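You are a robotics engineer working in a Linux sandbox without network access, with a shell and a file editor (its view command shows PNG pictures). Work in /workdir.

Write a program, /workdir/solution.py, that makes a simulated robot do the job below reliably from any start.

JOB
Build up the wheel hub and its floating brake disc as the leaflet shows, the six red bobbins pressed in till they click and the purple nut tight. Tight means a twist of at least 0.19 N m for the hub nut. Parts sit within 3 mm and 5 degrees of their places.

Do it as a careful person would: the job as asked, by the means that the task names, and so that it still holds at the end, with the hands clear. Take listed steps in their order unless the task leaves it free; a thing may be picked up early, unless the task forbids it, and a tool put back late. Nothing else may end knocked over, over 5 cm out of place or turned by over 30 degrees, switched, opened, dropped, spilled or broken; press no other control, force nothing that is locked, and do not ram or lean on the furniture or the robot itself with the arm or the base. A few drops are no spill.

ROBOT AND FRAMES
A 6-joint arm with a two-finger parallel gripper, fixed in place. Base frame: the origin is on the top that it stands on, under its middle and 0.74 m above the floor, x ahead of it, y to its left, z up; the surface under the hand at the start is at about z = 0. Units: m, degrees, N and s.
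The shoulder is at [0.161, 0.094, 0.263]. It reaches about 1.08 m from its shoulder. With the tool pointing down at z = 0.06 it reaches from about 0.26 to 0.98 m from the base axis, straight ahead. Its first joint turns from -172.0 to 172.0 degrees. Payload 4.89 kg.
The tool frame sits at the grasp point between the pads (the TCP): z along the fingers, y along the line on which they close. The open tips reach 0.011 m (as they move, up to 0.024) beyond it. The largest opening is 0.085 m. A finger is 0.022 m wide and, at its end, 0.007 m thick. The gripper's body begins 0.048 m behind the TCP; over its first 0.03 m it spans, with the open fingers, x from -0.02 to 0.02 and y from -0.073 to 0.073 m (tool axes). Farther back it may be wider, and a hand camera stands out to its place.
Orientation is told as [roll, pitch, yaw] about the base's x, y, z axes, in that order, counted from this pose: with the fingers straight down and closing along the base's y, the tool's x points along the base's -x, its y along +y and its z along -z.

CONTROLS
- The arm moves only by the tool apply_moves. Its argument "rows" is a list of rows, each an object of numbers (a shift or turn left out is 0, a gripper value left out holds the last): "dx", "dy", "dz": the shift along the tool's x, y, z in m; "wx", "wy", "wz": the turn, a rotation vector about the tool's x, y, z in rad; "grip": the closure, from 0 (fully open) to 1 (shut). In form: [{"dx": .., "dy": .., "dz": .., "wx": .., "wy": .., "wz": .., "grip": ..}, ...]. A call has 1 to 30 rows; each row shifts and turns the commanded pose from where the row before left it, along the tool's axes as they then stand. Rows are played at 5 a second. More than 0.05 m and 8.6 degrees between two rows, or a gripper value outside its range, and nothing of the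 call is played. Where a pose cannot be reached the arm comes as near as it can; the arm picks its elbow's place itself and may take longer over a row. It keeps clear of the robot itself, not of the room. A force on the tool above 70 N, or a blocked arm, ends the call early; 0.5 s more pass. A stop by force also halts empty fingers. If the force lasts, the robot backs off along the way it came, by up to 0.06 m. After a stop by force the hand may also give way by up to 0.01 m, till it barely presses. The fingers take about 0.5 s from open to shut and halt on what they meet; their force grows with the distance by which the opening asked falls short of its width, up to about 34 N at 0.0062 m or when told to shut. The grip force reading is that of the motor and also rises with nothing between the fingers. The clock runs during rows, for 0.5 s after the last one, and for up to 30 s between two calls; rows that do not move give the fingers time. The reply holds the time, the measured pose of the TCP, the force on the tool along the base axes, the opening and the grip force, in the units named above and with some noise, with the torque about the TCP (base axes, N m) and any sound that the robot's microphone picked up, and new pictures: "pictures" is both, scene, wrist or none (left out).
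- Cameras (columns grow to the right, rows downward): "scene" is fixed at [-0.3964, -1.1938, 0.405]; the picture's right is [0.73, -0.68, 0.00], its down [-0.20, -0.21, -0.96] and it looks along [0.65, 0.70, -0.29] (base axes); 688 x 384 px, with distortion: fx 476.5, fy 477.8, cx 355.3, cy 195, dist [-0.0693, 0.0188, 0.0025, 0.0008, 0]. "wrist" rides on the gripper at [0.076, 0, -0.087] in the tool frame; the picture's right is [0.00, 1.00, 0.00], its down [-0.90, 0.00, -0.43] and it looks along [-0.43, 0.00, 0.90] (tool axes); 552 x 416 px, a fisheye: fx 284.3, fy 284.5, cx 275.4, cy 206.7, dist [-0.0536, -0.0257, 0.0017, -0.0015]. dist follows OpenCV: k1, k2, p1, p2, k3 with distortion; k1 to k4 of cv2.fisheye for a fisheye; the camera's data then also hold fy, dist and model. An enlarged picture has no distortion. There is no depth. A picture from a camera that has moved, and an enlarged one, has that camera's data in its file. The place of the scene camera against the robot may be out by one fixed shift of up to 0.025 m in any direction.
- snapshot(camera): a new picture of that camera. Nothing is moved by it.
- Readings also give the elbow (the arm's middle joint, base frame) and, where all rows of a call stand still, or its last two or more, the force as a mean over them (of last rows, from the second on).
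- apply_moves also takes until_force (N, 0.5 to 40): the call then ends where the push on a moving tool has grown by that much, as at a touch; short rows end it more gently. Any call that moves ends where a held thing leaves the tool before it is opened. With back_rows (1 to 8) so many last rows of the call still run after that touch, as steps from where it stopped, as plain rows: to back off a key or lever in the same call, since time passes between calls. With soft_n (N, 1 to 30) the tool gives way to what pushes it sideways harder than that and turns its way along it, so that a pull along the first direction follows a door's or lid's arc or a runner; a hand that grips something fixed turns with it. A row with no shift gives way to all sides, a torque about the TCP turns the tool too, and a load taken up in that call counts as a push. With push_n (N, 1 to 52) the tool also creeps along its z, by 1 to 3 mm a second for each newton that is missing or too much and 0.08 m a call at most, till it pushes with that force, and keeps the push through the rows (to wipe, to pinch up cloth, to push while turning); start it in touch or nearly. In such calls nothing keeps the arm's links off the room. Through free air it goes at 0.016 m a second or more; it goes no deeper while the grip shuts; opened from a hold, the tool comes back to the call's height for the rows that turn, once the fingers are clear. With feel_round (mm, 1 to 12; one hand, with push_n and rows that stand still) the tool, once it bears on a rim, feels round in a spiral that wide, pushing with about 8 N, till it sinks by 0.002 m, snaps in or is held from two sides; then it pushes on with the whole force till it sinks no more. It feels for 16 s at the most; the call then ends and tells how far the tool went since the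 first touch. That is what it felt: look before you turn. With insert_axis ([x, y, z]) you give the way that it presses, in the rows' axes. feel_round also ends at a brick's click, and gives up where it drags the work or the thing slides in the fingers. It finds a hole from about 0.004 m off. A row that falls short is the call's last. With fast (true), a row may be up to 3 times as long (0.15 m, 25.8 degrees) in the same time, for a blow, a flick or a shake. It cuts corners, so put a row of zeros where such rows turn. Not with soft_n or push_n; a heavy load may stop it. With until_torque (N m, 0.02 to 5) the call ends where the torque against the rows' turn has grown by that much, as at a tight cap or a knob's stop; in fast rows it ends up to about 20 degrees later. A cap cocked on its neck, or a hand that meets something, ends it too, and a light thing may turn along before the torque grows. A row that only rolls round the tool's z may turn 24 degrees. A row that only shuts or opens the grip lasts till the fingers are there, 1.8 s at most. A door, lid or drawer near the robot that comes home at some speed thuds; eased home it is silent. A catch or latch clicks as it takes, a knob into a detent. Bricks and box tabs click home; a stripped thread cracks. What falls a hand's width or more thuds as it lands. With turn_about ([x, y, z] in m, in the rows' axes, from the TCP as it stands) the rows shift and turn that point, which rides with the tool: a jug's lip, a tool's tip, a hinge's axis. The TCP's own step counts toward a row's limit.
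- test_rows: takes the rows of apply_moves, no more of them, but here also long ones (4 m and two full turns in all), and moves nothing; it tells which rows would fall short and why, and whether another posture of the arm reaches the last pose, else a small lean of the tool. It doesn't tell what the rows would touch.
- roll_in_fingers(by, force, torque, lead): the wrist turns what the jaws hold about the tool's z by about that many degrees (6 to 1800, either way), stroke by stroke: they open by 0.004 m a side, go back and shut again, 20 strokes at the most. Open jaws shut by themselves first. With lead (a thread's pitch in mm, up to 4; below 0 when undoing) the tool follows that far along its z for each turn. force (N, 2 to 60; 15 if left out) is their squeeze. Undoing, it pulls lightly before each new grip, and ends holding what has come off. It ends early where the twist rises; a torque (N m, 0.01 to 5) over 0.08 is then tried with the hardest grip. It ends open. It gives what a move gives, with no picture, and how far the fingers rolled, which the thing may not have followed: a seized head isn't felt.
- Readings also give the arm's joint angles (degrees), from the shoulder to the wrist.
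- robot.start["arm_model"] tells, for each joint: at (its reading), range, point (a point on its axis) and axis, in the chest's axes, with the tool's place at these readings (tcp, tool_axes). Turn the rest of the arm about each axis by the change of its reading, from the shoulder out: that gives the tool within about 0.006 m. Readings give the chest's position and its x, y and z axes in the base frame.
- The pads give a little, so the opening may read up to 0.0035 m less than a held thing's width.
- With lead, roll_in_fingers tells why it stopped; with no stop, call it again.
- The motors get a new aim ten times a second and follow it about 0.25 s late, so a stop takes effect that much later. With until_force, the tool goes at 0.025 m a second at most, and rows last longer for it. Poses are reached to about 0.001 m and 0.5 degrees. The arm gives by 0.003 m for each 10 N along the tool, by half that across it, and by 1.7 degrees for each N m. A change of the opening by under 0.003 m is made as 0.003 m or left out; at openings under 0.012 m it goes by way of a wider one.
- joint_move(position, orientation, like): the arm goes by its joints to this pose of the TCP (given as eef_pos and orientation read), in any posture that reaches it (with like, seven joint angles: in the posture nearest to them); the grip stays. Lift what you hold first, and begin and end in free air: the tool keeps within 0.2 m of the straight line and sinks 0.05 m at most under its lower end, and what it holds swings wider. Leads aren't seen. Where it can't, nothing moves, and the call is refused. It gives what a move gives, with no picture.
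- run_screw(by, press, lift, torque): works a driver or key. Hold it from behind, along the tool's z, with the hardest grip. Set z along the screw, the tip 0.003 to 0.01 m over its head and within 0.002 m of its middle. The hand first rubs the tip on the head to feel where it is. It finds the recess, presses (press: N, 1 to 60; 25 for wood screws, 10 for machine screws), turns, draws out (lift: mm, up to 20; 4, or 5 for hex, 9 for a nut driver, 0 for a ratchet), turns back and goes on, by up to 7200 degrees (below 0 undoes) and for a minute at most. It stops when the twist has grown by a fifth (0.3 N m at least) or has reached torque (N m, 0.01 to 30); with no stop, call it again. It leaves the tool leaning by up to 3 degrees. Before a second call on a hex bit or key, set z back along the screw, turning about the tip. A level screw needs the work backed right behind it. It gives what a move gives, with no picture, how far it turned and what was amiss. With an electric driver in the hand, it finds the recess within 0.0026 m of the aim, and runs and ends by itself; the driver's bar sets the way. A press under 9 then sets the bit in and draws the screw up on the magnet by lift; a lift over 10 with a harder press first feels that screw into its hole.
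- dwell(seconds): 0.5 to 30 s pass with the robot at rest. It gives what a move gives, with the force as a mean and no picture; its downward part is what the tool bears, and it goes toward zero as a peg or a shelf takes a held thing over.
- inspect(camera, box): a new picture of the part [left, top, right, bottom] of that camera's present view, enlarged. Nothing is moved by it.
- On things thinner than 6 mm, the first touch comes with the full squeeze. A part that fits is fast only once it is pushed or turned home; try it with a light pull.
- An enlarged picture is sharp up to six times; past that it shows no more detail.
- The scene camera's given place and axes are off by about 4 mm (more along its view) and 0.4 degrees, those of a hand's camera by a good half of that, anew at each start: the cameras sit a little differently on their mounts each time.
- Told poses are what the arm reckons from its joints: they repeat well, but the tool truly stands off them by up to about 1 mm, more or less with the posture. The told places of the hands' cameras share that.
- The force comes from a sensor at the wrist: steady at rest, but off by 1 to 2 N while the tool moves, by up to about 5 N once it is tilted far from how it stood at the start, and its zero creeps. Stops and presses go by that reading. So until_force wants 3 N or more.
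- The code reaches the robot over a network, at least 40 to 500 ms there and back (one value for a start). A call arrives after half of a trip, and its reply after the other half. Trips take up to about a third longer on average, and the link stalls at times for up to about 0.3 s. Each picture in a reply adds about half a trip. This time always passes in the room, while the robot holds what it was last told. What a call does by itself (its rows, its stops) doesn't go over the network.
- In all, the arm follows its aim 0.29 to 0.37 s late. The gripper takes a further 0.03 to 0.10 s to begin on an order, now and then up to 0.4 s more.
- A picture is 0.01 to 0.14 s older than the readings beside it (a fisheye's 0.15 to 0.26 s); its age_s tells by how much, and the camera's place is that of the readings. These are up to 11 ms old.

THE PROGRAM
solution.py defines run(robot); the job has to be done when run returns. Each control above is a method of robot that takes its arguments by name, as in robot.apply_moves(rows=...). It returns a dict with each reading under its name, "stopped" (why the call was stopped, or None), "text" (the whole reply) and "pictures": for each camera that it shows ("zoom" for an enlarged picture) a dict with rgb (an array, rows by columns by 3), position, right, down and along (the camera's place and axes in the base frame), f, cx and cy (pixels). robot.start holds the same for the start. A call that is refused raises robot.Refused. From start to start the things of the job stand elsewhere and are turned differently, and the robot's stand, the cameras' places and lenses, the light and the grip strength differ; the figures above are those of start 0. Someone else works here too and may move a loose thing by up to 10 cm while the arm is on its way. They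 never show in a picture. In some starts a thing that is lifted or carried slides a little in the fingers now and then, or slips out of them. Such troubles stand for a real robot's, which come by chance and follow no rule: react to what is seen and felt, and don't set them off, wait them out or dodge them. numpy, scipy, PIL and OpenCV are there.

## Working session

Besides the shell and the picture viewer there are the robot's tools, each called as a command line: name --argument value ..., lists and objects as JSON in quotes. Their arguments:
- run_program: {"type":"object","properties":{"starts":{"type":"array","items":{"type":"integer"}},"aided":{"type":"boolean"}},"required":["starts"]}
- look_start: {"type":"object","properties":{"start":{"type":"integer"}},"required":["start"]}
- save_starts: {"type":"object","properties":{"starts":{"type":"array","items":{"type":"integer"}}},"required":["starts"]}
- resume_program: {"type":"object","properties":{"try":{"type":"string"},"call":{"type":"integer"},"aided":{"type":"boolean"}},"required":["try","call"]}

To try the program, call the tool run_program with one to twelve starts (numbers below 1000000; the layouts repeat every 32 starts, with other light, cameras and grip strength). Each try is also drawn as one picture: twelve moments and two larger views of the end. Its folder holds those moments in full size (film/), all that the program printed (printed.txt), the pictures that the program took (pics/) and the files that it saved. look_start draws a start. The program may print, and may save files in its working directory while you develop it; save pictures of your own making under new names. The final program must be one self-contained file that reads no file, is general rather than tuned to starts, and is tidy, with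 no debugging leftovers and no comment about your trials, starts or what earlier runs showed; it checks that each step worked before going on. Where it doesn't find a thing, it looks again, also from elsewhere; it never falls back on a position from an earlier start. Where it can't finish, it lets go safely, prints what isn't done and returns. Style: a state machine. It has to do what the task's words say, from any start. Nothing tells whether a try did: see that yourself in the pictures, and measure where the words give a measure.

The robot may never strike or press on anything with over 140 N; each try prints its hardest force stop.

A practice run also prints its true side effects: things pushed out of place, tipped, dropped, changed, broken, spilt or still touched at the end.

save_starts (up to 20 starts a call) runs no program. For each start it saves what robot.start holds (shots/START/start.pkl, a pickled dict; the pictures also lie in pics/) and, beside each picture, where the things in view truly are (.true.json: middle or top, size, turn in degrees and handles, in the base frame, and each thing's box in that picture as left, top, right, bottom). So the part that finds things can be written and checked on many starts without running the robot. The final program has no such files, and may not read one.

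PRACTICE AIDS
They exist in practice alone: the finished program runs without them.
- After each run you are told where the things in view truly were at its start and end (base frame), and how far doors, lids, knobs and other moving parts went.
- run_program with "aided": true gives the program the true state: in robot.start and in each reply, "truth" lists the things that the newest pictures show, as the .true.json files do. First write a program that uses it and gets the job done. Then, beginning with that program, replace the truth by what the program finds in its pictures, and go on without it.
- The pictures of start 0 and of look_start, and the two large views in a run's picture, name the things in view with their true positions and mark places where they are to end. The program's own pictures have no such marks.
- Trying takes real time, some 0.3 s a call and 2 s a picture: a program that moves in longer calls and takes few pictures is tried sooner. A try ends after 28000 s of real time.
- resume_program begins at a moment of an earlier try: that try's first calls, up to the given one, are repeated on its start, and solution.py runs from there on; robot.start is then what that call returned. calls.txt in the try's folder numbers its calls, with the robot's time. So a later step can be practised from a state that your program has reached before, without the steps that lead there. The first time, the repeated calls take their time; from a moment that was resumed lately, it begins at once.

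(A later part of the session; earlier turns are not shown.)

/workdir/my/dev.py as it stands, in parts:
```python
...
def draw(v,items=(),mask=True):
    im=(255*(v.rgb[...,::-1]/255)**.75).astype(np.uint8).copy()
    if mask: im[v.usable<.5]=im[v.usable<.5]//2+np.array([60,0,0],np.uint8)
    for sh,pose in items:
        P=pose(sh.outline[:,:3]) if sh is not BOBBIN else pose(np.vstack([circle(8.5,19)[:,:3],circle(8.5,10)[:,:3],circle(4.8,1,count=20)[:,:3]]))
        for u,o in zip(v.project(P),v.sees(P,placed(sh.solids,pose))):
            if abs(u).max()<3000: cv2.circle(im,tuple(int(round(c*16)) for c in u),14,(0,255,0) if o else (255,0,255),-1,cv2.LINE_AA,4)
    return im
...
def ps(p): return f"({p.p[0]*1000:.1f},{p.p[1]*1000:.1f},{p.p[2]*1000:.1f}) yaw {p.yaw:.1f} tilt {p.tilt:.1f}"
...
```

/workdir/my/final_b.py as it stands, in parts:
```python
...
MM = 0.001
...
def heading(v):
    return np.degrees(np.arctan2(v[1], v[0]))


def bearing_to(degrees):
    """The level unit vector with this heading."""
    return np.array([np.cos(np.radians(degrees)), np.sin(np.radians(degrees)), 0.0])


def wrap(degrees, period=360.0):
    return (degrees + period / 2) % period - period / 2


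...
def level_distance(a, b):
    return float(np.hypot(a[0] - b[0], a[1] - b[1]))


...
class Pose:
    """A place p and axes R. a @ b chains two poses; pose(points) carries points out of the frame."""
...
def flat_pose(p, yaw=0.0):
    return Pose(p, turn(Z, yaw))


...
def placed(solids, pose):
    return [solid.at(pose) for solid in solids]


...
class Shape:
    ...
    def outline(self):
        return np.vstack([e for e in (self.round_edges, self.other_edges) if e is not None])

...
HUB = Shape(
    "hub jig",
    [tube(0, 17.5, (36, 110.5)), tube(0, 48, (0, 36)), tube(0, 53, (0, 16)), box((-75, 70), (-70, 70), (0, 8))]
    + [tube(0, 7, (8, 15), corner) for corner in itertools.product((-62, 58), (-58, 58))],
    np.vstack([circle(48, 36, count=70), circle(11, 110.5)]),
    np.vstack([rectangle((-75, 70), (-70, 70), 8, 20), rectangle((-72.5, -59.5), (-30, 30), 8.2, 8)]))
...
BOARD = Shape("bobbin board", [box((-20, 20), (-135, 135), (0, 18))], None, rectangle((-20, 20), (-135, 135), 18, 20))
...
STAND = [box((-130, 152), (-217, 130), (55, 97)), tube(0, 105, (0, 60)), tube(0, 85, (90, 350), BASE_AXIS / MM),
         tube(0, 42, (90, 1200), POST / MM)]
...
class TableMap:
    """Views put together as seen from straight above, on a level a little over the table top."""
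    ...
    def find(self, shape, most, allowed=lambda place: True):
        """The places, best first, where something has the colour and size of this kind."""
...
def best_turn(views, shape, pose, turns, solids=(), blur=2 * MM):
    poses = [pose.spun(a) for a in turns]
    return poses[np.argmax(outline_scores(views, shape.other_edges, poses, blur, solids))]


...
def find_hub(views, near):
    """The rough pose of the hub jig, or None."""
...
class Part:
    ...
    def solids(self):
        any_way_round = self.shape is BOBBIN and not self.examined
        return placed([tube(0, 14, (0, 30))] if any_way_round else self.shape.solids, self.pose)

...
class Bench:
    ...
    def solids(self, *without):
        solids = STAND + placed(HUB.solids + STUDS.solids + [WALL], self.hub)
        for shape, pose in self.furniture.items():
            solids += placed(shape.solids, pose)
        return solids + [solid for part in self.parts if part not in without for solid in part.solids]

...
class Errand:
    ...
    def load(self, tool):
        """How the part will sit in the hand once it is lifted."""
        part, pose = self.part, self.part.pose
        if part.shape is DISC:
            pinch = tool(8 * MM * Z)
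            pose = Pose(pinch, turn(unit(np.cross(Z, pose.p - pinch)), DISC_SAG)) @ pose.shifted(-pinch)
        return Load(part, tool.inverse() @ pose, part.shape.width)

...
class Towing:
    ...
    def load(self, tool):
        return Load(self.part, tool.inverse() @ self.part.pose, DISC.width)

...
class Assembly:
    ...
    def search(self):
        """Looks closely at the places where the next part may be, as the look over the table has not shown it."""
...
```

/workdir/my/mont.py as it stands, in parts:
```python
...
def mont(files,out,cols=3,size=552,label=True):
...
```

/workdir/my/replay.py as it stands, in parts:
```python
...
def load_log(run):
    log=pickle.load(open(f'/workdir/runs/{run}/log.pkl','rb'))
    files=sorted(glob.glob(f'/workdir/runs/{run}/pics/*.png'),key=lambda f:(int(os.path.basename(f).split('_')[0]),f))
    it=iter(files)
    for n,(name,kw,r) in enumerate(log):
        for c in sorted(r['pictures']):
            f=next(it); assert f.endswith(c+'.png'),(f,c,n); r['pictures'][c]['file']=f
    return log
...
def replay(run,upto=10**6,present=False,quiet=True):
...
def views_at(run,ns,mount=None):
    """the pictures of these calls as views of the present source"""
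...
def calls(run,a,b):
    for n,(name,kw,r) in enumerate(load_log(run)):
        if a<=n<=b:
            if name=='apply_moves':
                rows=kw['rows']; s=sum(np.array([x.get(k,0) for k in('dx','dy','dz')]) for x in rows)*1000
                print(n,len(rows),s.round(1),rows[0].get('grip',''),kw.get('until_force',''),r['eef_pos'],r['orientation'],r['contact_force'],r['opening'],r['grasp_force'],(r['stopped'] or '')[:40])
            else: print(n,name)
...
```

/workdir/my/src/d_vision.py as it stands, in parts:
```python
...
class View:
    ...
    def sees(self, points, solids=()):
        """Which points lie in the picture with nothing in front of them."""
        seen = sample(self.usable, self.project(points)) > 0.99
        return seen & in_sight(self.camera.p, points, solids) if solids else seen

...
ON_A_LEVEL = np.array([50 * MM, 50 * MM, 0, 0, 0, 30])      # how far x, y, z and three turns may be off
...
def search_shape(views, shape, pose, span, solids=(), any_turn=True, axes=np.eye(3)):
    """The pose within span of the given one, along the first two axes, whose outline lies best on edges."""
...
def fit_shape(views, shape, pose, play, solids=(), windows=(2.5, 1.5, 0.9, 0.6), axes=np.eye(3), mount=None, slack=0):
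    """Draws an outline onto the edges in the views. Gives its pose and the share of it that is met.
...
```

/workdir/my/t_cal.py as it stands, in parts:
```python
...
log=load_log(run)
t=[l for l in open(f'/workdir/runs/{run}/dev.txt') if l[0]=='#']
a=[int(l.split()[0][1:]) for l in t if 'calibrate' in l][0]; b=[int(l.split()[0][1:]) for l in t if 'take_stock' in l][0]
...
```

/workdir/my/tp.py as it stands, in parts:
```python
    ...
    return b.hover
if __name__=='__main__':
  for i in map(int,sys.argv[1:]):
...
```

run_program --starts '[339,332,334,336,320,323]'

```text
start 339: the program ran to its end; ended at 462 s after 223 calls; force stops 0; side effects: none; picture: runs/045_start339/film.png
truly, at the start (base frame, m): disc carrier middle [0.724, -0.256, 0.01], turned 136.0 degrees; floating brake disc middle [0.3, 0.099, 0.024], turned -40.0 degrees; toothed ring middle [0.84, -0.074, 0.005], turned -122.0 degrees; wheel bearing middle [0.419, -0.435, 0.005], turned -50.0 degrees; bearing spacer middle [0.735, -0.454, 0.008], turned -33.0 degrees; wheel bearing middle [0.935, -0.184, 0.005], turned 148.0 degrees; disc bobbin middle [0.34, -0.363, 0.01], turned -7.0 degrees; disc bobbin middle [0.584, -0.273, 0.01], turned 89.0 degrees; disc bobbin middle [0.38, -0.029, 0.01], turned -173.0 degrees; disc bobbin middle [0.605, -0.206, 0.01], turned -16.0 degrees; disc bobbin middle [0.635, -0.444, 0.01], turned -74.0 degrees; disc bobbin middle [0.672, -0.162, 0.01], turned 71.0 degrees; hub nut middle [0.832, -0.384, 0.006], turned -76.0 degrees; leaflet middle [0.616, 0.099, 0.133], turned -45.0 degrees; disc rest middle [0.3, 0.099, 0.011], turned -48.0 degrees
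truly, at the end (base frame, m): disc carrier middle [0.524, -0.127, 0.046], turned -165.0 degrees; floating brake disc middle [0.3, 0.099, 0.024], turned -40.0 degrees; toothed ring middle [0.84, -0.074, 0.005], turned -122.0 degrees; wheel bearing middle [0.419, -0.435, 0.005], turned -50.0 degrees; bearing spacer middle [0.735, -0.454, 0.008], turned -33.0 degrees; wheel bearing middle [0.935, -0.184, 0.005], turned 148.0 degrees; disc bobbin middle [0.34, -0.363, 0.01], turned -7.0 degrees; disc bobbin middle [0.584, -0.273, 0.01], turned 89.0 degrees; disc bobbin middle [0.38, -0.029, 0.01], turned -173.0 degrees; disc bobbin middle [0.595, -0.368, 0.01], turned -16.0 degrees; disc bobbin middle [0.635, -0.444, 0.01], turned -74.0 degrees; disc bobbin middle [0.672, -0.162, 0.01], turned 71.0 degrees; hub nut middle [0.832, -0.384, 0.006], turned -76.0 degrees; bobbin board middle [0.417, -0.233, 0.009], turned -45.0 degrees; leaflet middle [0.616, 0.099, 0.133], turned -45.0 degrees; disc rest middle [0.3, 0.099, 0.011], turned -48.0 degrees
carry: the carrier slipped out of the fingers | carry: the carrier slipped out of the fingers | carry: the carrier slipped out of the fingers | Not finished: the carrier slipped out of the fingers. Not fi

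start 332: the program ran to its end; ended at 752 s after 330 calls; force stops 0; side effects: none; picture: runs/045_start332/film.png
truly, at the start (base frame, m): disc carrier middle [0.265, -0.687, 0.01], turned -57.0 degrees; floating brake disc middle [0.238, -0.167, 0.024], turned -110.0 degrees; toothed ring middle [0.004, -0.538, 0.005], turned 82.0 degrees; wheel bearing middle [0.437, -0.914, 0.005], turned -80.0 degrees; bearing spacer middle [0.274, -0.84, 0.008], turned -175.0 degrees; wheel bearing middle [0.118, -0.743, 0.005], turned -171.0 degrees; disc bobbin middle [0.194, -0.389, 0.01], turned -141.0 degrees; disc bobbin middle [0.19, -0.563, 0.01], turned 96.0 degrees; disc bobbin middle [0.188, -0.511, 0.01], turned 128.0 degrees; disc bobbin middle [0.396, -0.544, 0.01], turned -81.0 degrees; disc bobbin middle [0.045, -0.606, 0.01], turned -175.0 degrees; disc bobbin middle [0.208, -0.351, 0.01], turned 1.0 degrees; hub nut middle [0.087, -0.886, 0.006], turned 43.0 degrees; bobbin board middle [0.13, -0.46, 0.009], turned -90.0 degrees; leaflet middle [0.525, -0.491, 0.133], turned -90.0 degrees
truly, at the end (base frame, m): disc carrier middle [0.28, -0.46, 0.046], turned -90.0 degrees; floating brake disc middle [0.238, -0.167, 0.024], turned -110.0 degrees; toothed ring middle [0.004, -0.538, 0.005], turned 82.0 degrees; wheel bearing middle [0.437, -0.914, 0.005], turned -80.0 degrees; bearing spacer middle [0.274, -0.84, 0.008], turned -175.0 degrees; wheel bearing middle [0.118, -0.743, 0.005], turned -171.0 degrees; disc bobbin middle [0.36, -0.3, 0.01], turned -141.0 degrees; disc bobbin middle [0.19, -0.563, 0.01], turned 96.0 degrees; disc bobbin middle [0.14, -0.66, 0.01], turned 127.0 degrees; disc bobbin middle [0.396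, -0.544, 0.01], turned -81.0 degrees; disc bobbin middle [0.045, -0.606, 0.01], turned -175.0 degrees; disc bobbin middle [0.42, -0.201, 0.01], turned 1.0 degrees; hub nut middle [0.087, -0.886, 0.006], turned 43.0 degrees; bobbin board middle [0.13, -0.46, 0.009], turned -90.0 degrees; leaflet middle [0.527, -0.491, 0.133], turned -90.0 degrees; disc rest middle [0.238, -0.167, 0.011], turned -118.0 degrees
carry: the carrier slipped out of the fingers | carry: the carrier slipped out of the fingers | carry: the carrier slipped out of the fingers | search: no carrier is to be seen | Not finished: no carrier is to be seen. Not fitted: brake di

start 334: the program ran to its end; ended at 599 s after 277 calls; force stops 0; side effects: none; picture: runs/045_start334/film.png
truly, at the start (base frame, m): disc carrier middle [0.058, 0.683, 0.01], turned 105.0 degrees; floating brake disc middle [0.244, 0.175, 0.024], turned 78.0 degrees; toothed ring middle [0.325, 0.678, 0.005], turned 163.0 degrees; wheel bearing middle [0.09, 0.898, 0.005], turned 94.0 degrees; bearing spacer middle [0.367, 0.539, 0.008], turned -55.0 degrees; wheel bearing middle [0.291, 0.814, 0.005], turned 5.0 degrees; disc bobbin middle [0.207, 0.576, 0.01], turned -5.0 degrees; disc bobbin middle [0.212, 0.694, 0.01], turned 10.0 degrees; disc bobbin middle [0.202, 0.734, 0.01], turned -173.0 degrees; disc bobbin middle [-0.005, 0.471, 0.01], turned 117.0 degrees; disc bobbin middle [0.062, 0.563, 0.01], turned -129.0 degrees; disc bobbin middle [0.246, 0.65, 0.01], turned 88.0 degrees; hub nut middle [0.007, 0.91, 0.006], turned 18.0 degrees; bobbin board middle [0.27, 0.46, 0.009], turned 90.0 degrees; disc rest middle [0.244, 0.175, 0.011], turned 70.0 degrees
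truly, at the end (base frame, m): disc carrier middle [0.12, 0.46, 0.046], turned 90.0 degrees; floating brake disc middle [0.244, 0.175, 0.024], turned 78.0 degrees; toothed ring middle [0.325, 0.678, 0.005], turned 163.0 degrees; wheel bearing middle [0.09, 0.898, 0.005], turned 94.0 degrees; bearing spacer middle [0.367, 0.539, 0.008], turned -55.0 degrees; wheel bearing middle [0.291, 0.814, 0.005], turned 5.0 degrees; disc bobbin middle [0.207, 0.576, 0.01], turned -5.0 degrees; disc bobbin middle [0.212, 0.694, 0.01], turned 10.0 degrees; disc bobbin middle [0.202, 0.734, 0.01], turned -173.0 degrees; disc bobbin middle [0.158, 0.82, 0.01], turned 117.0 degrees; disc bobbin middle [-0.081, 0.76, 0.01], turned -129.0 degrees; disc bobbin middle [0.246, 0.65, 0.01], turned 88.0 degrees; hub nut middle [0.007, 0.91, 0.006], turned 18.0 degrees; bobbin board middle [0.27, 0.46, 0.009], turned 90.0 degrees; leaflet middle [-0.139, 0.46, 0.133], turned 90.0 degrees; disc rest middle [0.244, 0.175, 0.011], turned 70.0 degrees
carry: the carrier slipped out of the fingers | carry: the carrier slipped out of the fingers | carry: the carrier slipped out of the fingers | Not finished: the carrier slipped out of the fingers. Not fi

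start 336: the program ran to its end; ended at 679 s after 288 calls; force stops 0; side effects: none; picture: runs/045_start336/film.png
truly, at the start (base frame, m): disc carrier middle [0.346, -0.607, 0.01], turned -74.0 degrees; floating brake disc middle [0.293, -0.129, 0.024], turned -103.0 degrees; toothed ring middle [0.143, -0.553, 0.005], turned -70.0 degrees; wheel bearing middle [0.011, -0.638, 0.005], turned -9.0 degrees; bearing spacer middle [0.259, -0.465, 0.008], turned 89.0 degrees; wheel bearing middle [0.111, -0.718, 0.005], turned -95.0 degrees; disc bobbin middle [0.372, -0.297, 0.01], turned 1.0 degrees; disc bobbin middle [0.19, -0.678, 0.01], turned -138.0 degrees; disc bobbin middle [0.179, -0.359, 0.01], turned 154.0 degrees; disc bobbin middle [0.402, -0.453, 0.01], turned 64.0 degrees; disc bobbin middle [0.079, -0.536, 0.01], turned 127.0 degrees; disc bobbin middle [0.228, -0.567, 0.01], turned 98.0 degrees; hub nut middle [0.574, -0.751, 0.006], turned -36.0 degrees; leaflet middle [0.539, -0.36, 0.133], turned -90.0 degrees; bobbin board middle [0.13, -0.36, 0.009], turned -90.0 degrees
truly, at the end (base frame, m): disc carrier middle [0.28, -0.36, 0.046], turned 30.0 degrees; floating brake disc middle [0.293, -0.129, 0.024], turned -103.0 degrees; toothed ring middle [0.143, -0.553, 0.005], turned -70.0 degrees; wheel bearing middle [0.011, -0.638, 0.005], turned -9.0 degrees; bearing spacer middle [0.458, -0.702, 0.008], turned 89.0 degrees; wheel bearing middle [0.111, -0.718, 0.005], turned -95.0 degrees; disc bobbin middle [0.19, -0.678, 0.01], turned -138.0 degrees; disc bobbin middle [0.259, -0.739, 0.01], turned 154.0 degrees; disc bobbin middle [0.402, -0.453, 0.01], turned 64.0 degrees; disc bobbin middle [0.079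, -0.536, 0.01], turned 127.0 degrees; disc bobbin middle [0.228, -0.567, 0.01], turned 98.0 degrees; hub nut middle [0.574, -0.751, 0.006], turned -36.0 degrees; bobbin board middle [0.126, -0.36, 0.009], turned -92.0 degrees; disc rest middle [0.293, -0.129, 0.011], turned -111.0 degrees; leaflet middle [0.539, -0.36, 0.133], turned -90.0 degrees
carry: the carrier slipped out of the fingers | carry: the carrier slipped out of the fingers | carry: the carrier slipped out of the fingers | Not finished: the carrier slipped out of the fingers. Not fi

start 320: the program ran to its end; ended at 451 s after 213 calls; force stops 0; side effects: none; picture: runs/045_start320/film.png
truly, at the start (base frame, m): disc carrier middle [0.257, -0.612, 0.01], turned -72.0 degrees; floating brake disc middle [0.248, -0.293, 0.024], turned -73.0 degrees; toothed ring middle [-0.027, -0.582, 0.005], turned 69.0 degrees; wheel bearing middle [0.388, -0.808, 0.005], turned 41.0 degrees; bearing spacer middle [0.188, -0.911, 0.008], turned 169.0 degrees; wheel bearing middle [0.024, -0.714, 0.005], turned -151.0 degrees; disc bobbin middle [0.128, -0.507, 0.01], turned 147.0 degrees; disc bobbin middle [0.146, -0.589, 0.01], turned 12.0 degrees; disc bobbin middle [0.329, -0.478, 0.01], turned 77.0 degrees; disc bobbin middle [0.12, -0.64, 0.01], turned -86.0 degrees; disc bobbin middle [0.031, -0.23, 0.01], turned -100.0 degrees; disc bobbin middle [0.024, -0.412, 0.01], turned -24.0 degrees; hub nut middle [0.127, -0.805, 0.006], turned -169.0 degrees; leaflet middle [0.489, -0.46, 0.133], turned -90.0 degrees; disc rest middle [0.248, -0.293, 0.011], turned -81.0 degrees
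truly, at the end (base frame, m): disc carrier middle [0.23, -0.46, 0.046], turned -90.0 degrees; floating brake disc middle [0.248, -0.293, 0.024], turned -73.0 degrees; toothed ring middle [-0.027, -0.582, 0.005], turned 69.0 degrees; wheel bearing middle [0.388, -0.808, 0.005], turned 41.0 degrees; bearing spacer middle [0.188, -0.911, 0.008], turned 169.0 degrees; wheel bearing middle [0.024, -0.714, 0.005], turned -151.0 degrees; disc bobbin middle [0.17, -0.72, 0.01], turned 147.0 degrees; disc bobbin middle [0.146, -0.589, 0.01], turned 12.0 degrees; disc bobbin middle [0.29, -0.759, 0.01], turned 77.0 degrees; disc bobbin middle [0.12, -0.64, 0.01], turned -86.0 degrees; disc bobbin middle [0.031, -0.23, 0.01], turned -100.0 degrees; disc bobbin middle [0.024, -0.412, 0.01], turned -24.0 degrees; hub nut middle [0.127, -0.805, 0.006], turned -169.0 degrees; disc rest middle [0.248, -0.293, 0.011], turned -81.0 degrees; bobbin board middle [0.08, -0.46, 0.009], turned -90.0 degrees; leaflet middle [0.489, -0.46, 0.133], turned -90.0 degrees
carry: the carrier slipped out of the fingers | carry: the carrier slipped out of the fingers | carry: the carrier slipped out of the fingers | Not finished: the carrier slipped out of the fingers. Not fi

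start 323: the program ran to its end; ended at 37 s after 23 calls; force stops 7, the hardest at 120 N; side effects: none; picture: runs/045_start323/film.png
truly, at the start (base frame, m): disc carrier middle [0.64, -0.17, 0.01], turned -25.0 degrees; floating brake disc middle [0.302, 0.087, 0.024], turned -44.0 degrees; toothed ring middle [0.666, -0.415, 0.005], turned 175.0 degrees; wheel bearing middle [0.393, -0.376, 0.005], turned 12.0 degrees; bearing spacer middle [0.743, -0.27, 0.008], turned 55.0 degrees; wheel bearing middle [0.782, -0.448, 0.005], turned 69.0 degrees; disc bobbin middle [0.261, -0.21, 0.01], turned -92.0 degrees; disc bobbin middle [0.432, -0.004, 0.01], turned -42.0 degrees; disc bobbin middle [0.527, -0.042, 0.018], turned -13.0 degrees; disc bobbin middle [0.525, -0.371, 0.01], turned -147.0 degrees; disc bobbin middle [0.627, -0.326, 0.01], turned -104.0 degrees; disc bobbin middle [0.516, -0.233, 0.01], turned 99.0 degrees; hub nut middle [0.948, -0.238, 0.006], turned 142.0 degrees; leaflet middle [0.671, 0.091, 0.133], turned -45.0 degrees; disc rest middle [0.302, 0.087, 0.011], turned -52.0 degrees; bobbin board middle [0.382, -0.198, 0.009], turned -45.0 degrees
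truly, at the end (base frame, m): disc carrier middle [0.64, -0.17, 0.01], turned -25.0 degrees; floating brake disc middle [0.302, 0.087, 0.024], turned -44.0 degrees; toothed ring middle [0.666, -0.415, 0.005], turned 175.0 degrees; wheel bearing middle [0.393, -0.376, 0.005], turned 12.0 degrees; bearing spacer middle [0.743, -0.27, 0.008], turned 55.0 degrees; wheel bearing middle [0.782, -0.448, 0.005], turned 69.0 degrees; disc bobbin middle [0.261, -0.21, 0.01], turned -92.0 degrees; disc bobbin middle [0.432, -0.004, 0.01], turned -42.0 degrees; disc bobbin middle [0.527, -0.042, 0.018], turned -13.0 degrees; disc bobbin middle [0.525, -0.371, 0.01], turned -147.0 degrees; disc bobbin middle [0.627, -0.326, 0.01], turned -104.0 degrees; disc bobbin middle [0.516, -0.233, 0.01], turned 99.0 degrees; hub nut middle [0.948, -0.238, 0.006], turned 142.0 degrees; leaflet middle [0.671, 0.091, 0.133], turned -45.0 degrees
the arm did not get through (stopped in row 15: the f | survey: the arm did not get through (stopped in row 5: the fo | survey: the arm did not get through (stopped in row 6: the fo | survey: the arm did not get through (stopped in row 4: the fo | survey: the arm did not get through (stopped in row 4: the fo | survey: the arm did not get through (stopped in row 5: the fo | survey: the arm did not get through (stopped in row 6: the fo | Not finished: the arm did not get through (stopped in row 6:
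```

```bash
cd /workdir && cat runs/045_start323/dev.txt | cut -c1-220; head -12 runs/041_start323/dev.txt | cut -c1-200; cd my; python3 -c "
from replay import *
calls('045_start323',0,12); print(); calls('041_start323',0,8)
L=load_log('045_start323'); print(L[0][2]['text'][:700])
for n in range(1,9):
  if L[n][2].get('stopped'): print(L[n][2]['text'][:900]); break
"
```

```text
#0 0s seek_hub 
#5 6s survey 
      #7 p=[0.6896, 0.1351, 0.2956] F=[-4.7, -2.9, 1.8] M=[0.25, -0.24, 0.26] stopped in row 15: the force on the tool passed its limit at 120 N (th
Hitch in survey: the arm did not get through (stopped in row 15: the force on the tool passed its limit at 120 N (the readings are from after the stop); the commanded pose is now the measured one)
#7 19s recover 
#7 19s survey 
      #9 p=[0.706, 0.1346, 0.2924] F=[0.4, -1.6, -1.2] M=[0.2, 0.05, 0.02] stopped in row 5: the force on the tool passed its limit at 109 N (the
Hitch in survey: the arm did not get through (stopped in row 5: the force on the tool passed its limit at 109 N (the readings are from after the stop); the commanded pose is now the measured one)
#9 20s recover 
#9 20s survey 
      #11 p=[0.7374, 0.1245, 0.2941] F=[-1.5, -2.0, -0.3] M=[0.25, -0.11, 0.06] stopped in row 6: the force on the tool passed its limit at 80 N (the 
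Hitch in survey: the arm did not get through (stopped in row 6: the force on the tool passed its limit at 80 N (the readings are from after the stop); the commanded pose is now the measured one)
#11 23s recover 
#11 23s survey 
      #13 p=[0.7388, 0.1269, 0.2934] F=[-4.3, -1.8, -0.1] M=[0.1, -0.16, 0.36] stopped in row 4: the force on the tool passed its limit at 87 N (the 
Hitch in survey: the arm did not get through (stopped in row 4: the force on the tool passed its limit at 87 N (the readings are from after the stop); the commanded pose is now the measured one)
#13 24s recover 
#13 24s survey 
      #15 p=[0.7372, 0.1313, 0.2967] F=[-2.9, -2.5, 0.2] M=[0.2, -0.12, 0.23] stopped in row 4: the force on the tool passed its limit at 115 N (the
Hitch in survey: the arm did not get through (stopped in row 4: the force on the tool passed its limit at 115 N (the readings are from after the stop); the commanded pose is now the measured one)
#15 26s recover 
#15 26s survey 
      #17 p=[0.7557, 0.1117, 0.2915] F=[0.4, -1.4, -0.6] M=[0.18, 0.04, 0.04] stopped in row 5: the force on the tool passed its limit at 77 N (the 
Hitch in survey: the arm did not get through (stopped in row 5: the force on the tool passed its limit at 77 N (the readings are from after the stop); the commanded pose is now the measured one)
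#17 28s recover 
#17 28s survey 
      #19 p=[0.8033, 0.0639, 0.3082] F=[0.3, -1.2, 0.0] M=[0.15, 0.04, 0.03] stopped in row 6: the force on the tool passed its limit at 86 N (the 
Hitch in survey: the arm did not get through (stopped in row 6: the force on the tool passed its limit at 86 N (the readings are from after the stop); the commanded pose is now the measured one)
#19 30s withdraw 
Not finished: the arm did not get through (stopped in row 6: the force on the tool passed its limit at 86 N (the readings are from after the stop); the commanded pose is now the measured one). Not fitted: carrier, brake 
#0 0s seek_hub 
#8 17s survey 
#27 51s calibrate 
   hub (486.8,-92.5,0.2)y45.1t0.0 mount [-3.2  0.1  4.6] [-0.14  0.15 -0.01]
#42 88s take_stock 
   carr[638,-170,0] brak[301,87,22] bobb[523,-371,0] bobb[515,-233,0] bobb[257,-213,0] bobb[431,-5,0] bobb[627,-327,0] bobb[527,-39,0] toot[665,-414,0] bear[393,-376,0] bear[781,-447,0] spac[741,-269,
   leaflet (161.0,0.1,0.0)y-0.3t0.0 bobbin board (-149.0,0.7,0.0)y-0.1t0.0 disc rest (-4.4,258.4,0.0)y83.0t0.0
#42 88s examine bobbin
   rec bobb (526.0,-42.7,8.0)y0.0t0.2 d=[-0.8,-4.1,7.9] a=0.2 s=0.92
#48 118s approach bobbin
   park lean 0 yaw -135 open 31 cost 9
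   ref bobb (526.0,-42.5,8.0)y-2.7t0.0 d=[-0.0,0.1,0.0] a=0.0 s=0.87
0 start
1 test_rows
2 12 [107.6 -89.  -52. ]   [0.458, -0.0433, 0.3801] [-0.2, 0.0, -5.1] [0.2, 0.2, -0.9] 0.0851 0.0 
3 test_rows
4 7 [ 41.5 -72.3  20. ]   [0.4062, -0.1078, 0.3601] [-0.2, 0.1, -14.9] [0.4, 0.1, 0.2] 0.0851 0.1 
5 snapshot
6 test_rows
7 25 [-329.2  489.2  126.5]   [0.6896, 0.1351, 0.2956] [0.0, -5.1, -14.4] [-4.7, -2.9, 1.8] 0.0821 0.1 stopped in row 15: the force on the tool
8 test_rows
9 14 [-174.8   21.5   59.4]   [0.706, 0.1346, 0.2924] [2.9, -8.2, -1.8] [0.4, -1.6, -1.2] 0.0821 2.6 stopped in row 5: the force on the tool 
10 test_rows
11 17 [-156.6 -115.    14.5]   [0.7374, 0.1245, 0.2941] [1.9, -9.4, 15.5] [-1.5, -2.0, -0.3] 0.0792 0.0 stopped in row 6: the force on the tool 
12 test_rows

0 start
1 test_rows
2 12 [107.6 -89.  -52. ]   [0.4585, -0.0431, 0.3797] [-0.2, 0.0, -5.1] [0.3, 0.3, -1.0] 0.0851 0.0 
3 test_rows
4 7 [ 41.5 -72.3  20. ]   [0.4062, -0.1076, 0.3603] [0.1, 0.2, -15.0] [1.2, 0.3, 0.3] 0.0851 0.1 
5 snapshot
6 test_rows
7 14 [0. 0. 0.]   [0.4062, -0.1086, 0.3601] [0.1, -0.1, 35.2] [0.8, -0.2, -0.9] 0.0851 0.0 
8 snapshot
time: 0.0
eef_pos: [0.569, 0.0418, 0.328]
orientation: [0.0, 0.0, -0.1]
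contact_force: [0.0, 0.0, 0.0]
moment: [0.0, 0.0, 0.0]
opening: 0.0851
grasp_force: 0.1
joint angles: [-10.5, 2.5, 0.0, 104.9, 107.5, 90.0, -10.4]
elbow: [0.0801, 0.0029, 0.688]
chest position: [0.0001, -0.0, 0.2629]
chest axes: [[1.0, 0.0, 0.0], [0.0, 1.0, 0.0], [0.0, 0.0, 1.0]]
time: 18.6
eef_pos: [0.6896, 0.1351, 0.2956]
orientation: [0.0, -5.1, -14.4]
contact_force: [-4.7, -2.9, 1.8]
moment: [0.25, -0.24, 0.26]
opening: 0.0821
grasp_force: 0.1
joint angles: [0.6, 19.6, 0.0, 90.6, 115.1, 91.3, 15.0]
elbow: [0.203, 0.009, 0.663]
joints allow a turn about the tool's z of: [160.0, -190.0]
chest position: [0.0001, -0.0, 0.2629]
chest axes: [[1.0, 0.0, 0.0001], [0.0, 1.0, 0.0], [-0.0001, 0.0, 1.0]]
stops so far: 1, the hardest at 120 N
stopped in row 15: the force on the tool passed its limit at 120 N (the readings are from after the stop); the commanded pose is now the measured one
```

View /workdir/runs/045_start323/film.png

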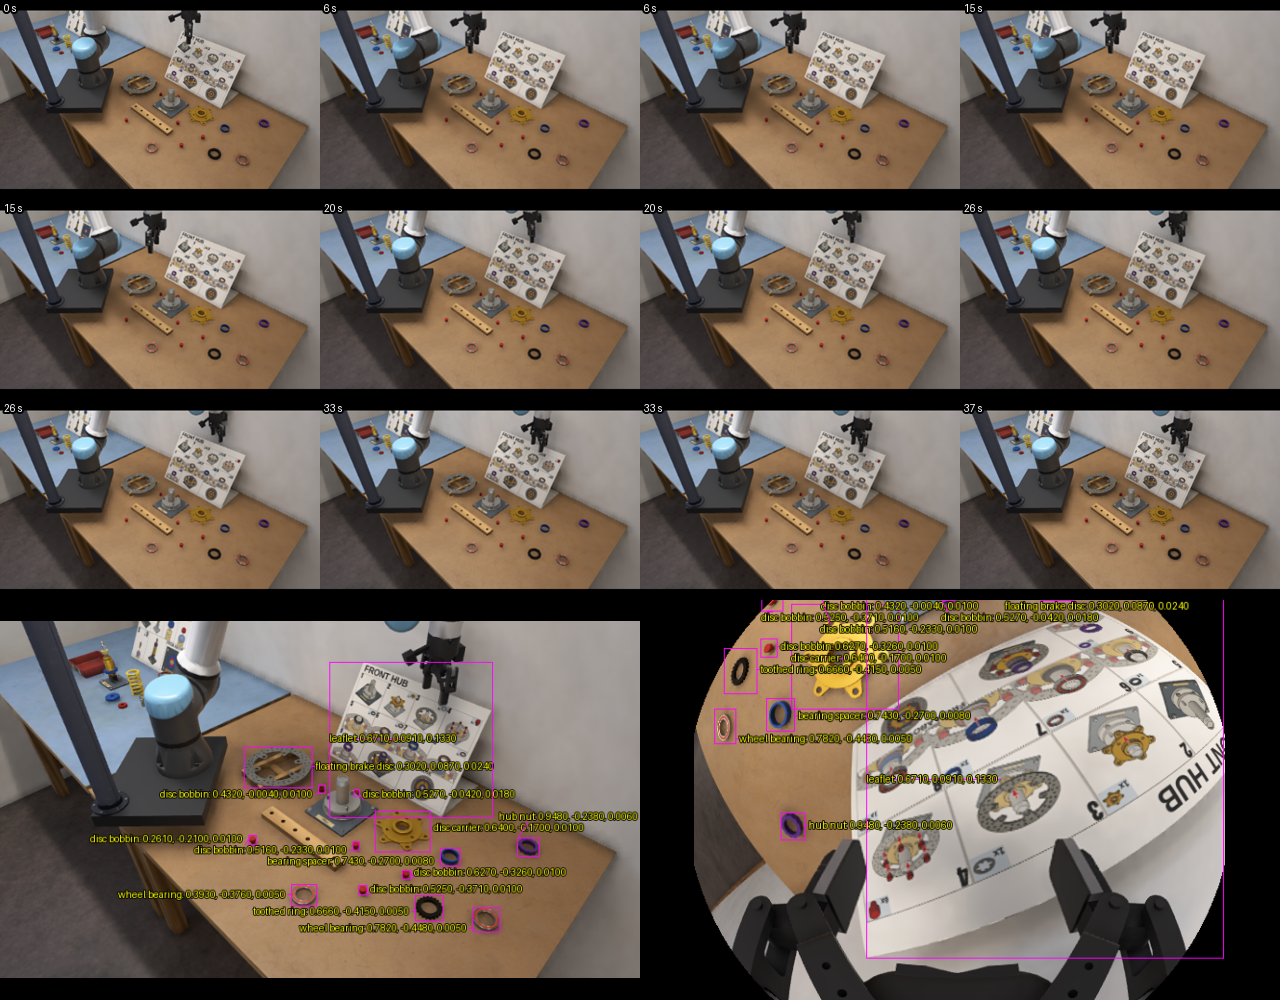

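```bash
cd /workdir/my; python3 -c "
from replay import *
ims=[]
for run in ('045_start323','041_start323'):
  v,=views_at(run,[5],np.zeros(6))
  near=0.55*bearing_to(-15)
  print(run,[p.round(3) for p in TableMap([v], near, 15 * MM, STAND, half=0.45).find(HUB, 3)])
  h=find_hub([v],near); print(h and ps(h))
  if h: print(fit_shape([v],HUB,h,ON_A_LEVEL,windows=(2,))[1])
  T=flat_pose([.4868,-.0925,0],45); p,s=fit_shape([v],HUB,T,ON_A_LEVEL,windows=(5,3,2)); print('true start',ps(p),s)
  ims.append(draw(v,[(HUB,h)] if h else []))
mont(ims,'a.png',2,800)
"; ls /workdir/my/*.py | tr '\n' ' '
```

```text
045_start323 [array([ 0.485, -0.09 ,  0.   ]), array([0.535, 0.16 , 0.   ]), array([ 0.823, -0.062,  0.   ])]
None
true start (483.5,-94.6,0.0) yaw 45.7 tilt 0.0 0.5299539170506913
041_start323 [array([ 0.485, -0.09 ,  0.   ]), array([0.535, 0.162, 0.   ]), array([ 0.777, -0.054,  0.   ])]
None
true start (483.9,-94.0,0.0) yaw 45.4 tilt 0.0 0.511520737327189
/workdir/my/ba.py /workdir/my/ba2.py /workdir/my/ba3.py /workdir/my/ba_hub.py /workdir/my/base.py /workdir/my/build.py /workdir/my/dev.py /workdir/my/disc.py /workdir/my/dump.py /workdir/my/e1.py /workdir/my/e10.py /workdir/my/e11.py /workdir/my/e12.py /workdir/my/e13.py /workdir/my/e14.py /workdir/my/e15.py /workdir/my/e16.py /workdir/my/e17.py /workdir/my/e18.py /workdir/my/e19.py /workdir/my/e2.py /workdir/my/e20.py /workdir/my/e21.py /workdir/my/e22.py /workdir/my/e23.py /workdir/my/e24.py /workdir/my/e25.py /workdir/my/e26.py /workdir/my/e27.py /workdir/my/e28.py /workdir/my/e29.py /workdir/my/e3.py /workdir/my/e4.py /workdir/my/e5.py /workdir/my/e6.py /workdir/my/e7.py /workdir/my/e8.py /workdir/my/e9.py /workdir/my/ed.py /workdir/my/final_a.py /workdir/my/final_b.py /workdir/my/hand.py /workdir/my/health.py /workdir/my/hold.py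 /workdir/my/keepfits.py /workdir/my/layouts.py /workdir/my/lint.py /workdir/my/mont.py /workdir/my/moves.py /workdir/my/reach.py /workdir/my/reach2.py /workdir/my/rec.py /workdir/my/replay.py /workdir/my/slides.py /workdir/my/t.py /workdir/my/t2.py /workdir/my/t3.py /workdir/my/t_awk.py /workdir/my/t_cal.py /workdir/my/t_margin.py /workdir/my/t_rec.py /workdir/my/t_rows.py /workdir/my/t_slip.py /workdir/my/t_start.py /workdir/my/t_stock.py /workdir/my/t_tow.py /workdir/my/t_under.py /workdir/my/t_under2.py /workdir/my/t_wall.py /workdir/my/tp.py 
```

View /workdir/my/a.png

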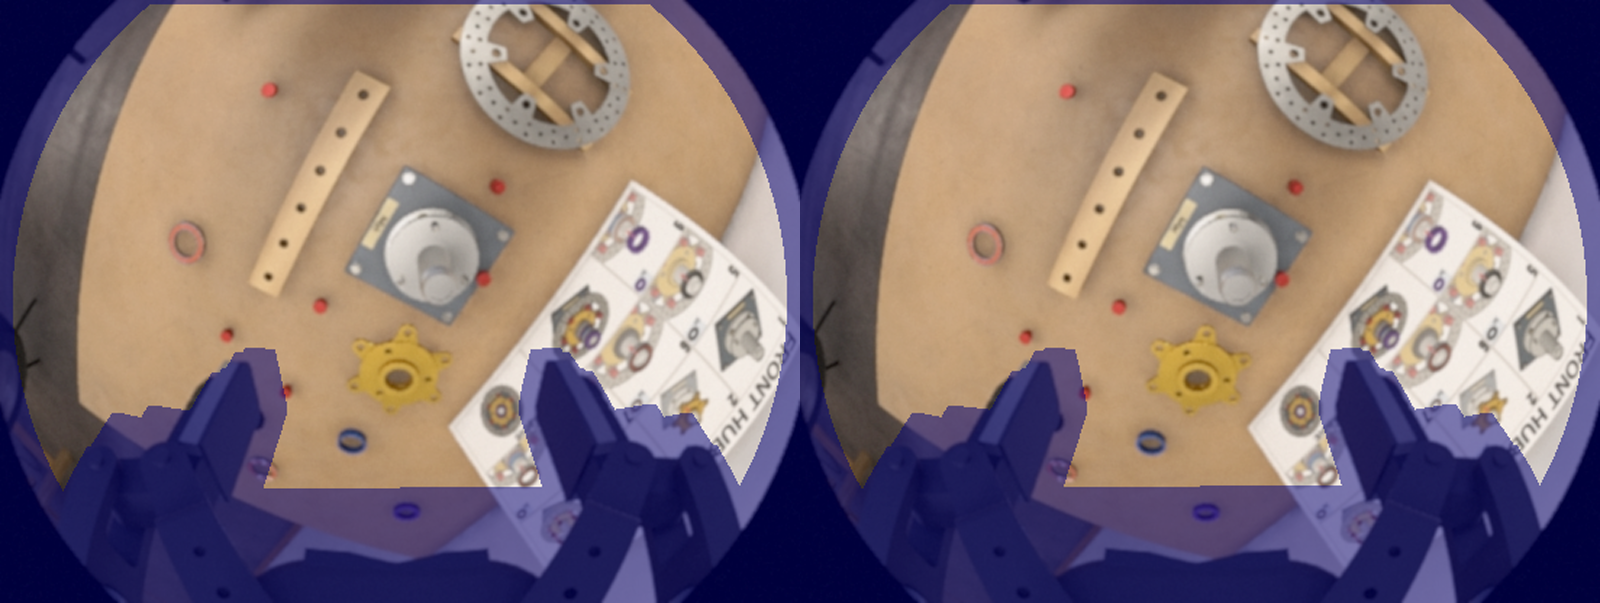

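```bash
cd /workdir/my; python3 -c "
from replay import *
m=replay('045_start323',6); h=m.A.bench.hub; print(ps(h))
v,=views_at('045_start323',[5],np.zeros(6))
print(fit_shape([v],HUB,Pose(h.p,h.R),ON_A_LEVEL,windows=(2,))[1])
cv2.imwrite('a.png',cv2.resize(draw(v,[(HUB,h)]),None,fx=1.4,fy=1.4))
"; cat t_start.py | head -30
```

```text
(845.7,-26.6,0.0) yaw -69.1 tilt 0.0
0.5588235294117647
from dev import *
import os
for i in sorted(int(x) for x in os.listdir('/workdir/shots')):
    S=pickle.load(open(f'/workdir/shots/{i}/start.pkl','rb'))
    tool=tool_of(S); seen=spot_carrier(View(S['pictures']['scene']))
    az=heading(tool.p if seen is None else seen)
    path=high_ways(tool,az)[0]
    st=[posture(p).strain for p in traced([tool]+path,0.04,10)]
    if max(st)>0 or tool.distance_to(path[0])>.001: print(i,tool.p.round(2),[p.p.round(2) for p in path],np.round(st,1))End('end')
```

View /workdir/my/a.png

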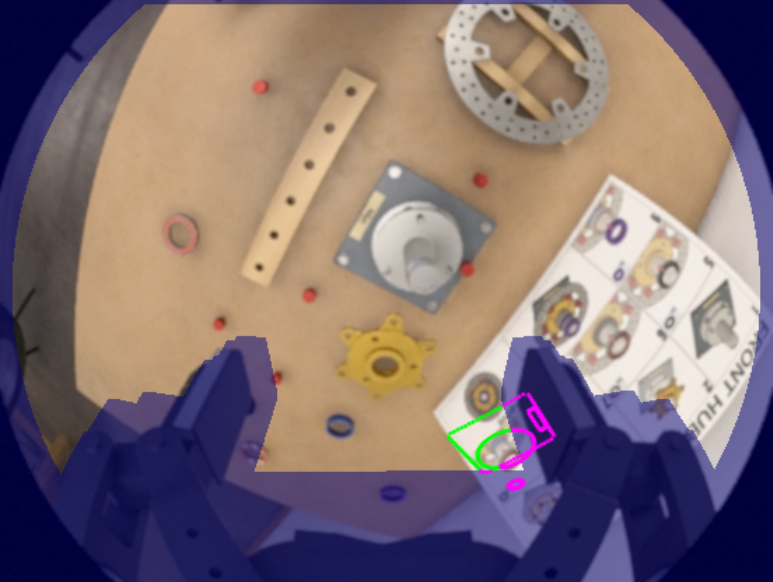

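```bash
cd /workdir/my; nproc; cat > t_hub.py <<'E'
from replay import *
from multiprocessing import Pool
def cases():
    out=[]
    for d in sorted(glob.glob('/workdir/runs/0[2-9]*/log.pkl')):
        run=d.split('/')[-2]
        f=[x for x in (f'/workdir/runs/{run}/dev.txt',f'/workdir/runs/{run}/printed.txt') if os.path.exists(x)][0]
        t=open(f).read(); h=re.search(r'hub \((.*?),(.*?),(.*?)\)y(.*?)t',t); s=re.search(r'#(\d+) \d+s survey',t)
        if not(h and s and t.startswith('#0 0s seek_hub')): continue
        try: L=load_log(run)
        except Exception: continue
        if len(L)>5 and L[1][0]=='test_rows': out+=[(run,n,[float(x) for x in h.groups()]) for n in range(int(s[1])+1) if L[n][0]=='snapshot']
    return out+[('045_start323',5,[486.8,-92.5,0,45.1])]
def one(c):
    cv2.setNumThreads(1)
    run,n,T=c; v,=views_at(run,[n],np.zeros(6)); near=0.55*bearing_to(heading(v.tool.p)); R=[]
    tm=TableMap([v],near,15*MM,STAND,half=0.45)
    for k,place in enumerate(tm.find(HUB,3)):
        for x,y in [(0,0),(18*MM,0),(-18*MM,0),(0,18*MM),(0,-18*MM)]:
            pose=search_shape([v],HUB,flat_pose(place+[x,y,0]),12*MM)
            pose=best_turn([v],HUB,pose,np.arange(0,360,1.5),placed(HUB.solids[:2],pose),blur=1.2*MM)
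            p0,s0=fit_shape([v],HUB,pose,ON_A_LEVEL,windows=(5,3,2))
            pose,s=fit_shape([v],HUB,pose,ON_A_LEVEL+[0,0,8*MM,0,0,0],windows=(5,3,2))
            d=level_distance(pose.p,np.array(T)*MM); a=abs(wrap(pose.yaw-T[3]))
            sb=fit_shape([v],BOARD,search_shape([v],BOARD,pose@Pose(-0.15*X),12*MM,any_turn=False),ON_A_LEVEL*[.1,.1,0,0,0,.1],windows=(5,3))[1]
            R.append((run,n,k,d*1000,a,s0,s,v.sees(pose(HUB.outline[:,:3])).mean(),sb,pose.p[2]*1000))
    return R
if __name__=='__main__':
    C=cases(); print(len(C))
    R=sum(Pool(8).map(one,C),[]); pickle.dump(R,open('hub.pkl','wb'))
E
time python3 t_hub.py && python3 -c "
import pickle,numpy as np,collections
np.set_printoptions(precision=2,suppress=True,linewidth=200)
R=pickle.load(open('hub.pkl','rb')); A=np.array([r[2:] for r in R])
good=(A[:,1]<10)&(A[:,2]<3); turned=(A[:,1]<25)&~good; false=A[:,1]>=25
for nm,m in (('good',good),('near',turned),('false',false)):
  print(nm,m.sum())
  for j,k in enumerate('rank d a s0 s seen board z'.split()): print('  ',k,np.percentile(A[m,j],[0,2,10,50,90,98,100]))
v=collections.defaultdict(list)
for r,g in zip(R,good): v[r[:2]].append((r[6],g,r))
print(len(v),'views; best is not good:',[(k,np.round(max(x)[2][2:],2)) for k,x in v.items() if not max(x)[1]])
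"
```

```text
2
46
good 144
   rank [0. 0. 0. 0. 0. 1. 1.]
   d [0.34 0.71 1.19 3.29 5.53 7.35 8.35]
   a [0.01 0.01 0.05 0.33 0.58 0.84 2.16]
   s0 [0.46 0.52 0.61 0.67 0.72 0.74 0.75]
   s [0.48 0.62 0.63 0.68 0.71 0.73 0.74]
   seen [1. 1. 1. 1. 1. 1. 1.]
   board [0.76 0.93 0.99 1.   1.   1.   1.  ]
   z [-6.66 -5.71 -4.22  0.33  5.12  6.49  6.91]
near 72
   rank [0. 0. 0. 0. 0. 1. 1.]
   d [ 1.72  4.11  6.57 11.67 15.68 16.24 18.32]
   a [  6.6    7.58  87.73  95.73 176.04 179.91 179.97]
   s0 [0.23 0.26 0.3  0.4  0.46 0.5  0.53]
   s [0.25 0.26 0.37 0.44 0.53 0.55 0.57]
   seen [1. 1. 1. 1. 1. 1. 1.]
   board [0.   0.14 0.18 0.31 0.44 0.67 0.67]
   z [-14.74 -14.39 -11.97  -4.45   5.     8.08  16.15]
false 434
   rank [0. 0. 1. 1. 2. 2. 2.]
   d [ 25.57  32.44 213.95 267.97 397.69 560.7  590.01]
   a [  0.02   1.88  17.87  97.05 168.27 179.46 179.98]
   s0 [0.   0.18 0.24 0.35 0.44 0.52 0.69]
   s [0.   0.18 0.25 0.37 0.46 0.54 0.67]
   seen [0.13 0.24 0.3  0.65 1.   1.   1.  ]
   board [0.   0.   0.   0.26 0.46 0.62 0.88]
   z [-33.25 -20.79 -13.01   1.43  14.4   23.08  31.66]
46 views; best is not good: []
real	3m15.529s
user	4m33.371s
sys	0m20.902s
```

```bash
cd /workdir/my; python3 -c "
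import pickle,numpy as np,collections
np.set_printoptions(precision=2,suppress=True,linewidth=200)
R=pickle.load(open('hub.pkl','rb')); A=np.array([r[2:] for r in R])
good=(A[:,1]<10)&(A[:,2]<3)
B=A[~good&(A[:,5]>.9)]; print('rank d a s0 s seen board z'); print(B[np.argsort(-B[:,4])[:6]]); print(B[np.argsort(-B[:,6])[:6]])
G=A[good]; print(G[np.argsort(G[:,4])[:5]]); print(G[np.argsort(G[:,6])[:4]])
"; grep -n "hub @\|furniture" src/i_assembly.py | head; grep -h "bobbin board (" /workdir/runs/04[15]*/dev.txt | sort -u | cut -c1-100 | head -20
```

```text
rank d a s0 s seen board z
[[  1.     1.72  90.05   0.47   0.57   1.     0.29  -8.21]
 [  2.   274.8  174.96   0.46   0.55   1.     0.33 -11.72]
 [  2.   250.48  90.08   0.43   0.55   1.     0.41  12.31]
 [  2.   250.48  90.08   0.43   0.55   1.     0.41  12.31]
 [  1.   290.78 169.16   0.53   0.55   1.     0.26   4.  ]
 [  0.     9.62 179.97   0.53   0.55   1.     0.31   2.81]]
[[  2.   222.45 154.44   0.34   0.37   1.     0.7    5.67]
 [  1.   218.21 153.34   0.33   0.29   1.     0.67   9.62]
 [  0.    13.72 173.7    0.39   0.43   1.     0.67  -6.48]
 [  0.     8.83 176.37   0.42   0.44   1.     0.67 -11.29]
 [  0.    13.72 173.7    0.39   0.43   1.     0.67  -6.48]
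 [  0.     8.45 179.97   0.35   0.37   1.     0.63  -2.82]]
[[ 0.    4.71  2.16  0.46  0.48  1.    0.99  1.49]
 [ 0.    4.87  0.5   0.58  0.61  1.    0.94  1.93]
 [ 0.    3.71  0.18  0.63  0.62  1.    1.    0.2 ]
 [ 0.    2.17  0.42  0.69  0.62  1.    0.92 -5.43]
 [ 0.    2.23  0.43  0.68  0.62  1.    0.9  -5.62]]
[[ 0.    3.29  0.01  0.63  0.66  1.    0.76  4.73]
 [ 0.    2.23  0.43  0.68  0.62  1.    0.9  -5.62]
 [ 0.    2.17  0.42  0.69  0.62  1.    0.92 -5.43]
 [ 0.    4.87  0.5   0.58  0.61  1.    0.94  1.93]]
58:                    self.bench = Bench(hub, {LEAFLET: hub @ Pose(0.14 * X), BOARD: hub @ Pose(-0.15 * X)})
72:        self.find_furniture()
86:        self.find_furniture()
101:            if DISC_REST not in bench.furniture:
102:                bench.furniture[DISC_REST] = find_disc_rest(views, disc.pose)[0]
367:    def find_furniture(self):
369:        for shape, expected in list(bench.furniture.items()):
371:            pose, share = find_furniture(self.overviews, shape, near, STAND)
373:                bench.furniture[shape] = pose
   leaflet (127.8,95.3,0.0)y-0.2t0.0 bobbin board (-149.4,0.9,0.0)y0.0t0.0 disc rest (3.1,318.8,0.0)
   leaflet (128.2,96.0,0.0)y0.0t0.0 bobbin board (-148.7,0.8,0.0)y-0.0t0.0 disc rest (3.5,318.7,0.0)
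   leaflet (129.9,95.3,0.0)y-0.3t0.0 bobbin board (-150.0,-0.7,0.0)y0.0t0.0 disc rest (2.1,317.4,0.0
   leaflet (130.3,95.5,0.0)y-0.3t0.0 bobbin board (-150.1,-0.5,0.0)y0.1t0.0 disc rest (2.0,317.3,0.0
   leaflet (132.5,91.5,0.0)y2.8t0.0 bobbin board (-149.3,0.7,0.0)y0.1t0.0 disc rest (-41.1,283.0,-0.
   leaflet (133.6,90.6,0.0)y2.9t0.0 bobbin board (-150.4,0.1,0.0)y0.1t0.0 disc rest (-42.4,282.5,0.0
   leaflet (147.4,-30.9,0.0)y-0.7t0.0 bobbin board (-148.9,1.4,0.0)y0.0t0.0 disc rest (-41.7,293.5,0
   leaflet (147.8,-30.5,0.0)y-0.3t0.0 bobbin board (-149.0,0.9,0.0)y0.0t0.0 disc rest (-41.3,293.3,0
   leaflet (148.9,-30.9,0.0)y-0.7t0.0 bobbin board (-149.0,1.2,0.0)y0.1t0.0 disc rest (-41.6,293.6,0
   leaflet (148.9,-31.0,0.0)y0.1t0.0 bobbin board (-150.8,0.0,0.0)y0.0t0.0 disc rest (-43.1,292.9,0.
   leaflet (149.1,-30.2,0.0)y0.0t0.0 bobbin board (-150.7,-0.1,0.0)y0.0t0.0 disc rest (-42.9,292.9,0
   leaflet (158.3,-56.2,0.0)y-0.4t0.0 bobbin board (-150.6,-0.8,0.0)y-0.2t0.0 disc rest (-16.4,299.3
   leaflet (160.7,0.5,0.0)y-0.2t0.0 bobbin board (-149.9,1.2,0.0)y-0.1t0.0 disc rest (6.5,291.2,0.0)
   leaflet (160.9,0.9,0.0)y0.1t0.0 bobbin board (-149.0,0.6,0.0)y0.2t0.0 disc rest (12.7,231.7,0.0)y
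   leaflet (161.0,0.1,0.0)y-0.3t0.0 bobbin board (-149.0,0.7,0.0)y-0.1t0.0 disc rest (-4.4,258.4,0.0
   leaflet (161.0,0.2,0.0)y-0.2t0.0 bobbin board (-149.2,0.5,0.0)y0.0t0.0 disc rest (-13.5,244.7,-0.
   leaflet (161.0,0.4,0.0)y-0.3t0.0 bobbin board (-149.1,0.7,0.0)y-0.0t0.0 disc rest (-4.3,258.3,0.0
   leaflet (161.4,-0.1,0.0)y-0.0t0.0 bobbin board (-149.3,0.9,0.0)y-0.1t0.0 disc rest (18.5,166.8,0.
   leaflet (161.5,-0.3,0.0)y-0.3t0.0 bobbin board (-149.5,0.7,0.0)y-0.1t0.0 disc rest (18.5,167.1,-0
   leaflet (161.6,-0.2,0.0)y-0.3t0.0 bobbin board (-149.5,0.6,0.0)y-0.1t0.0 disc rest (18.7,167.1,0.
```

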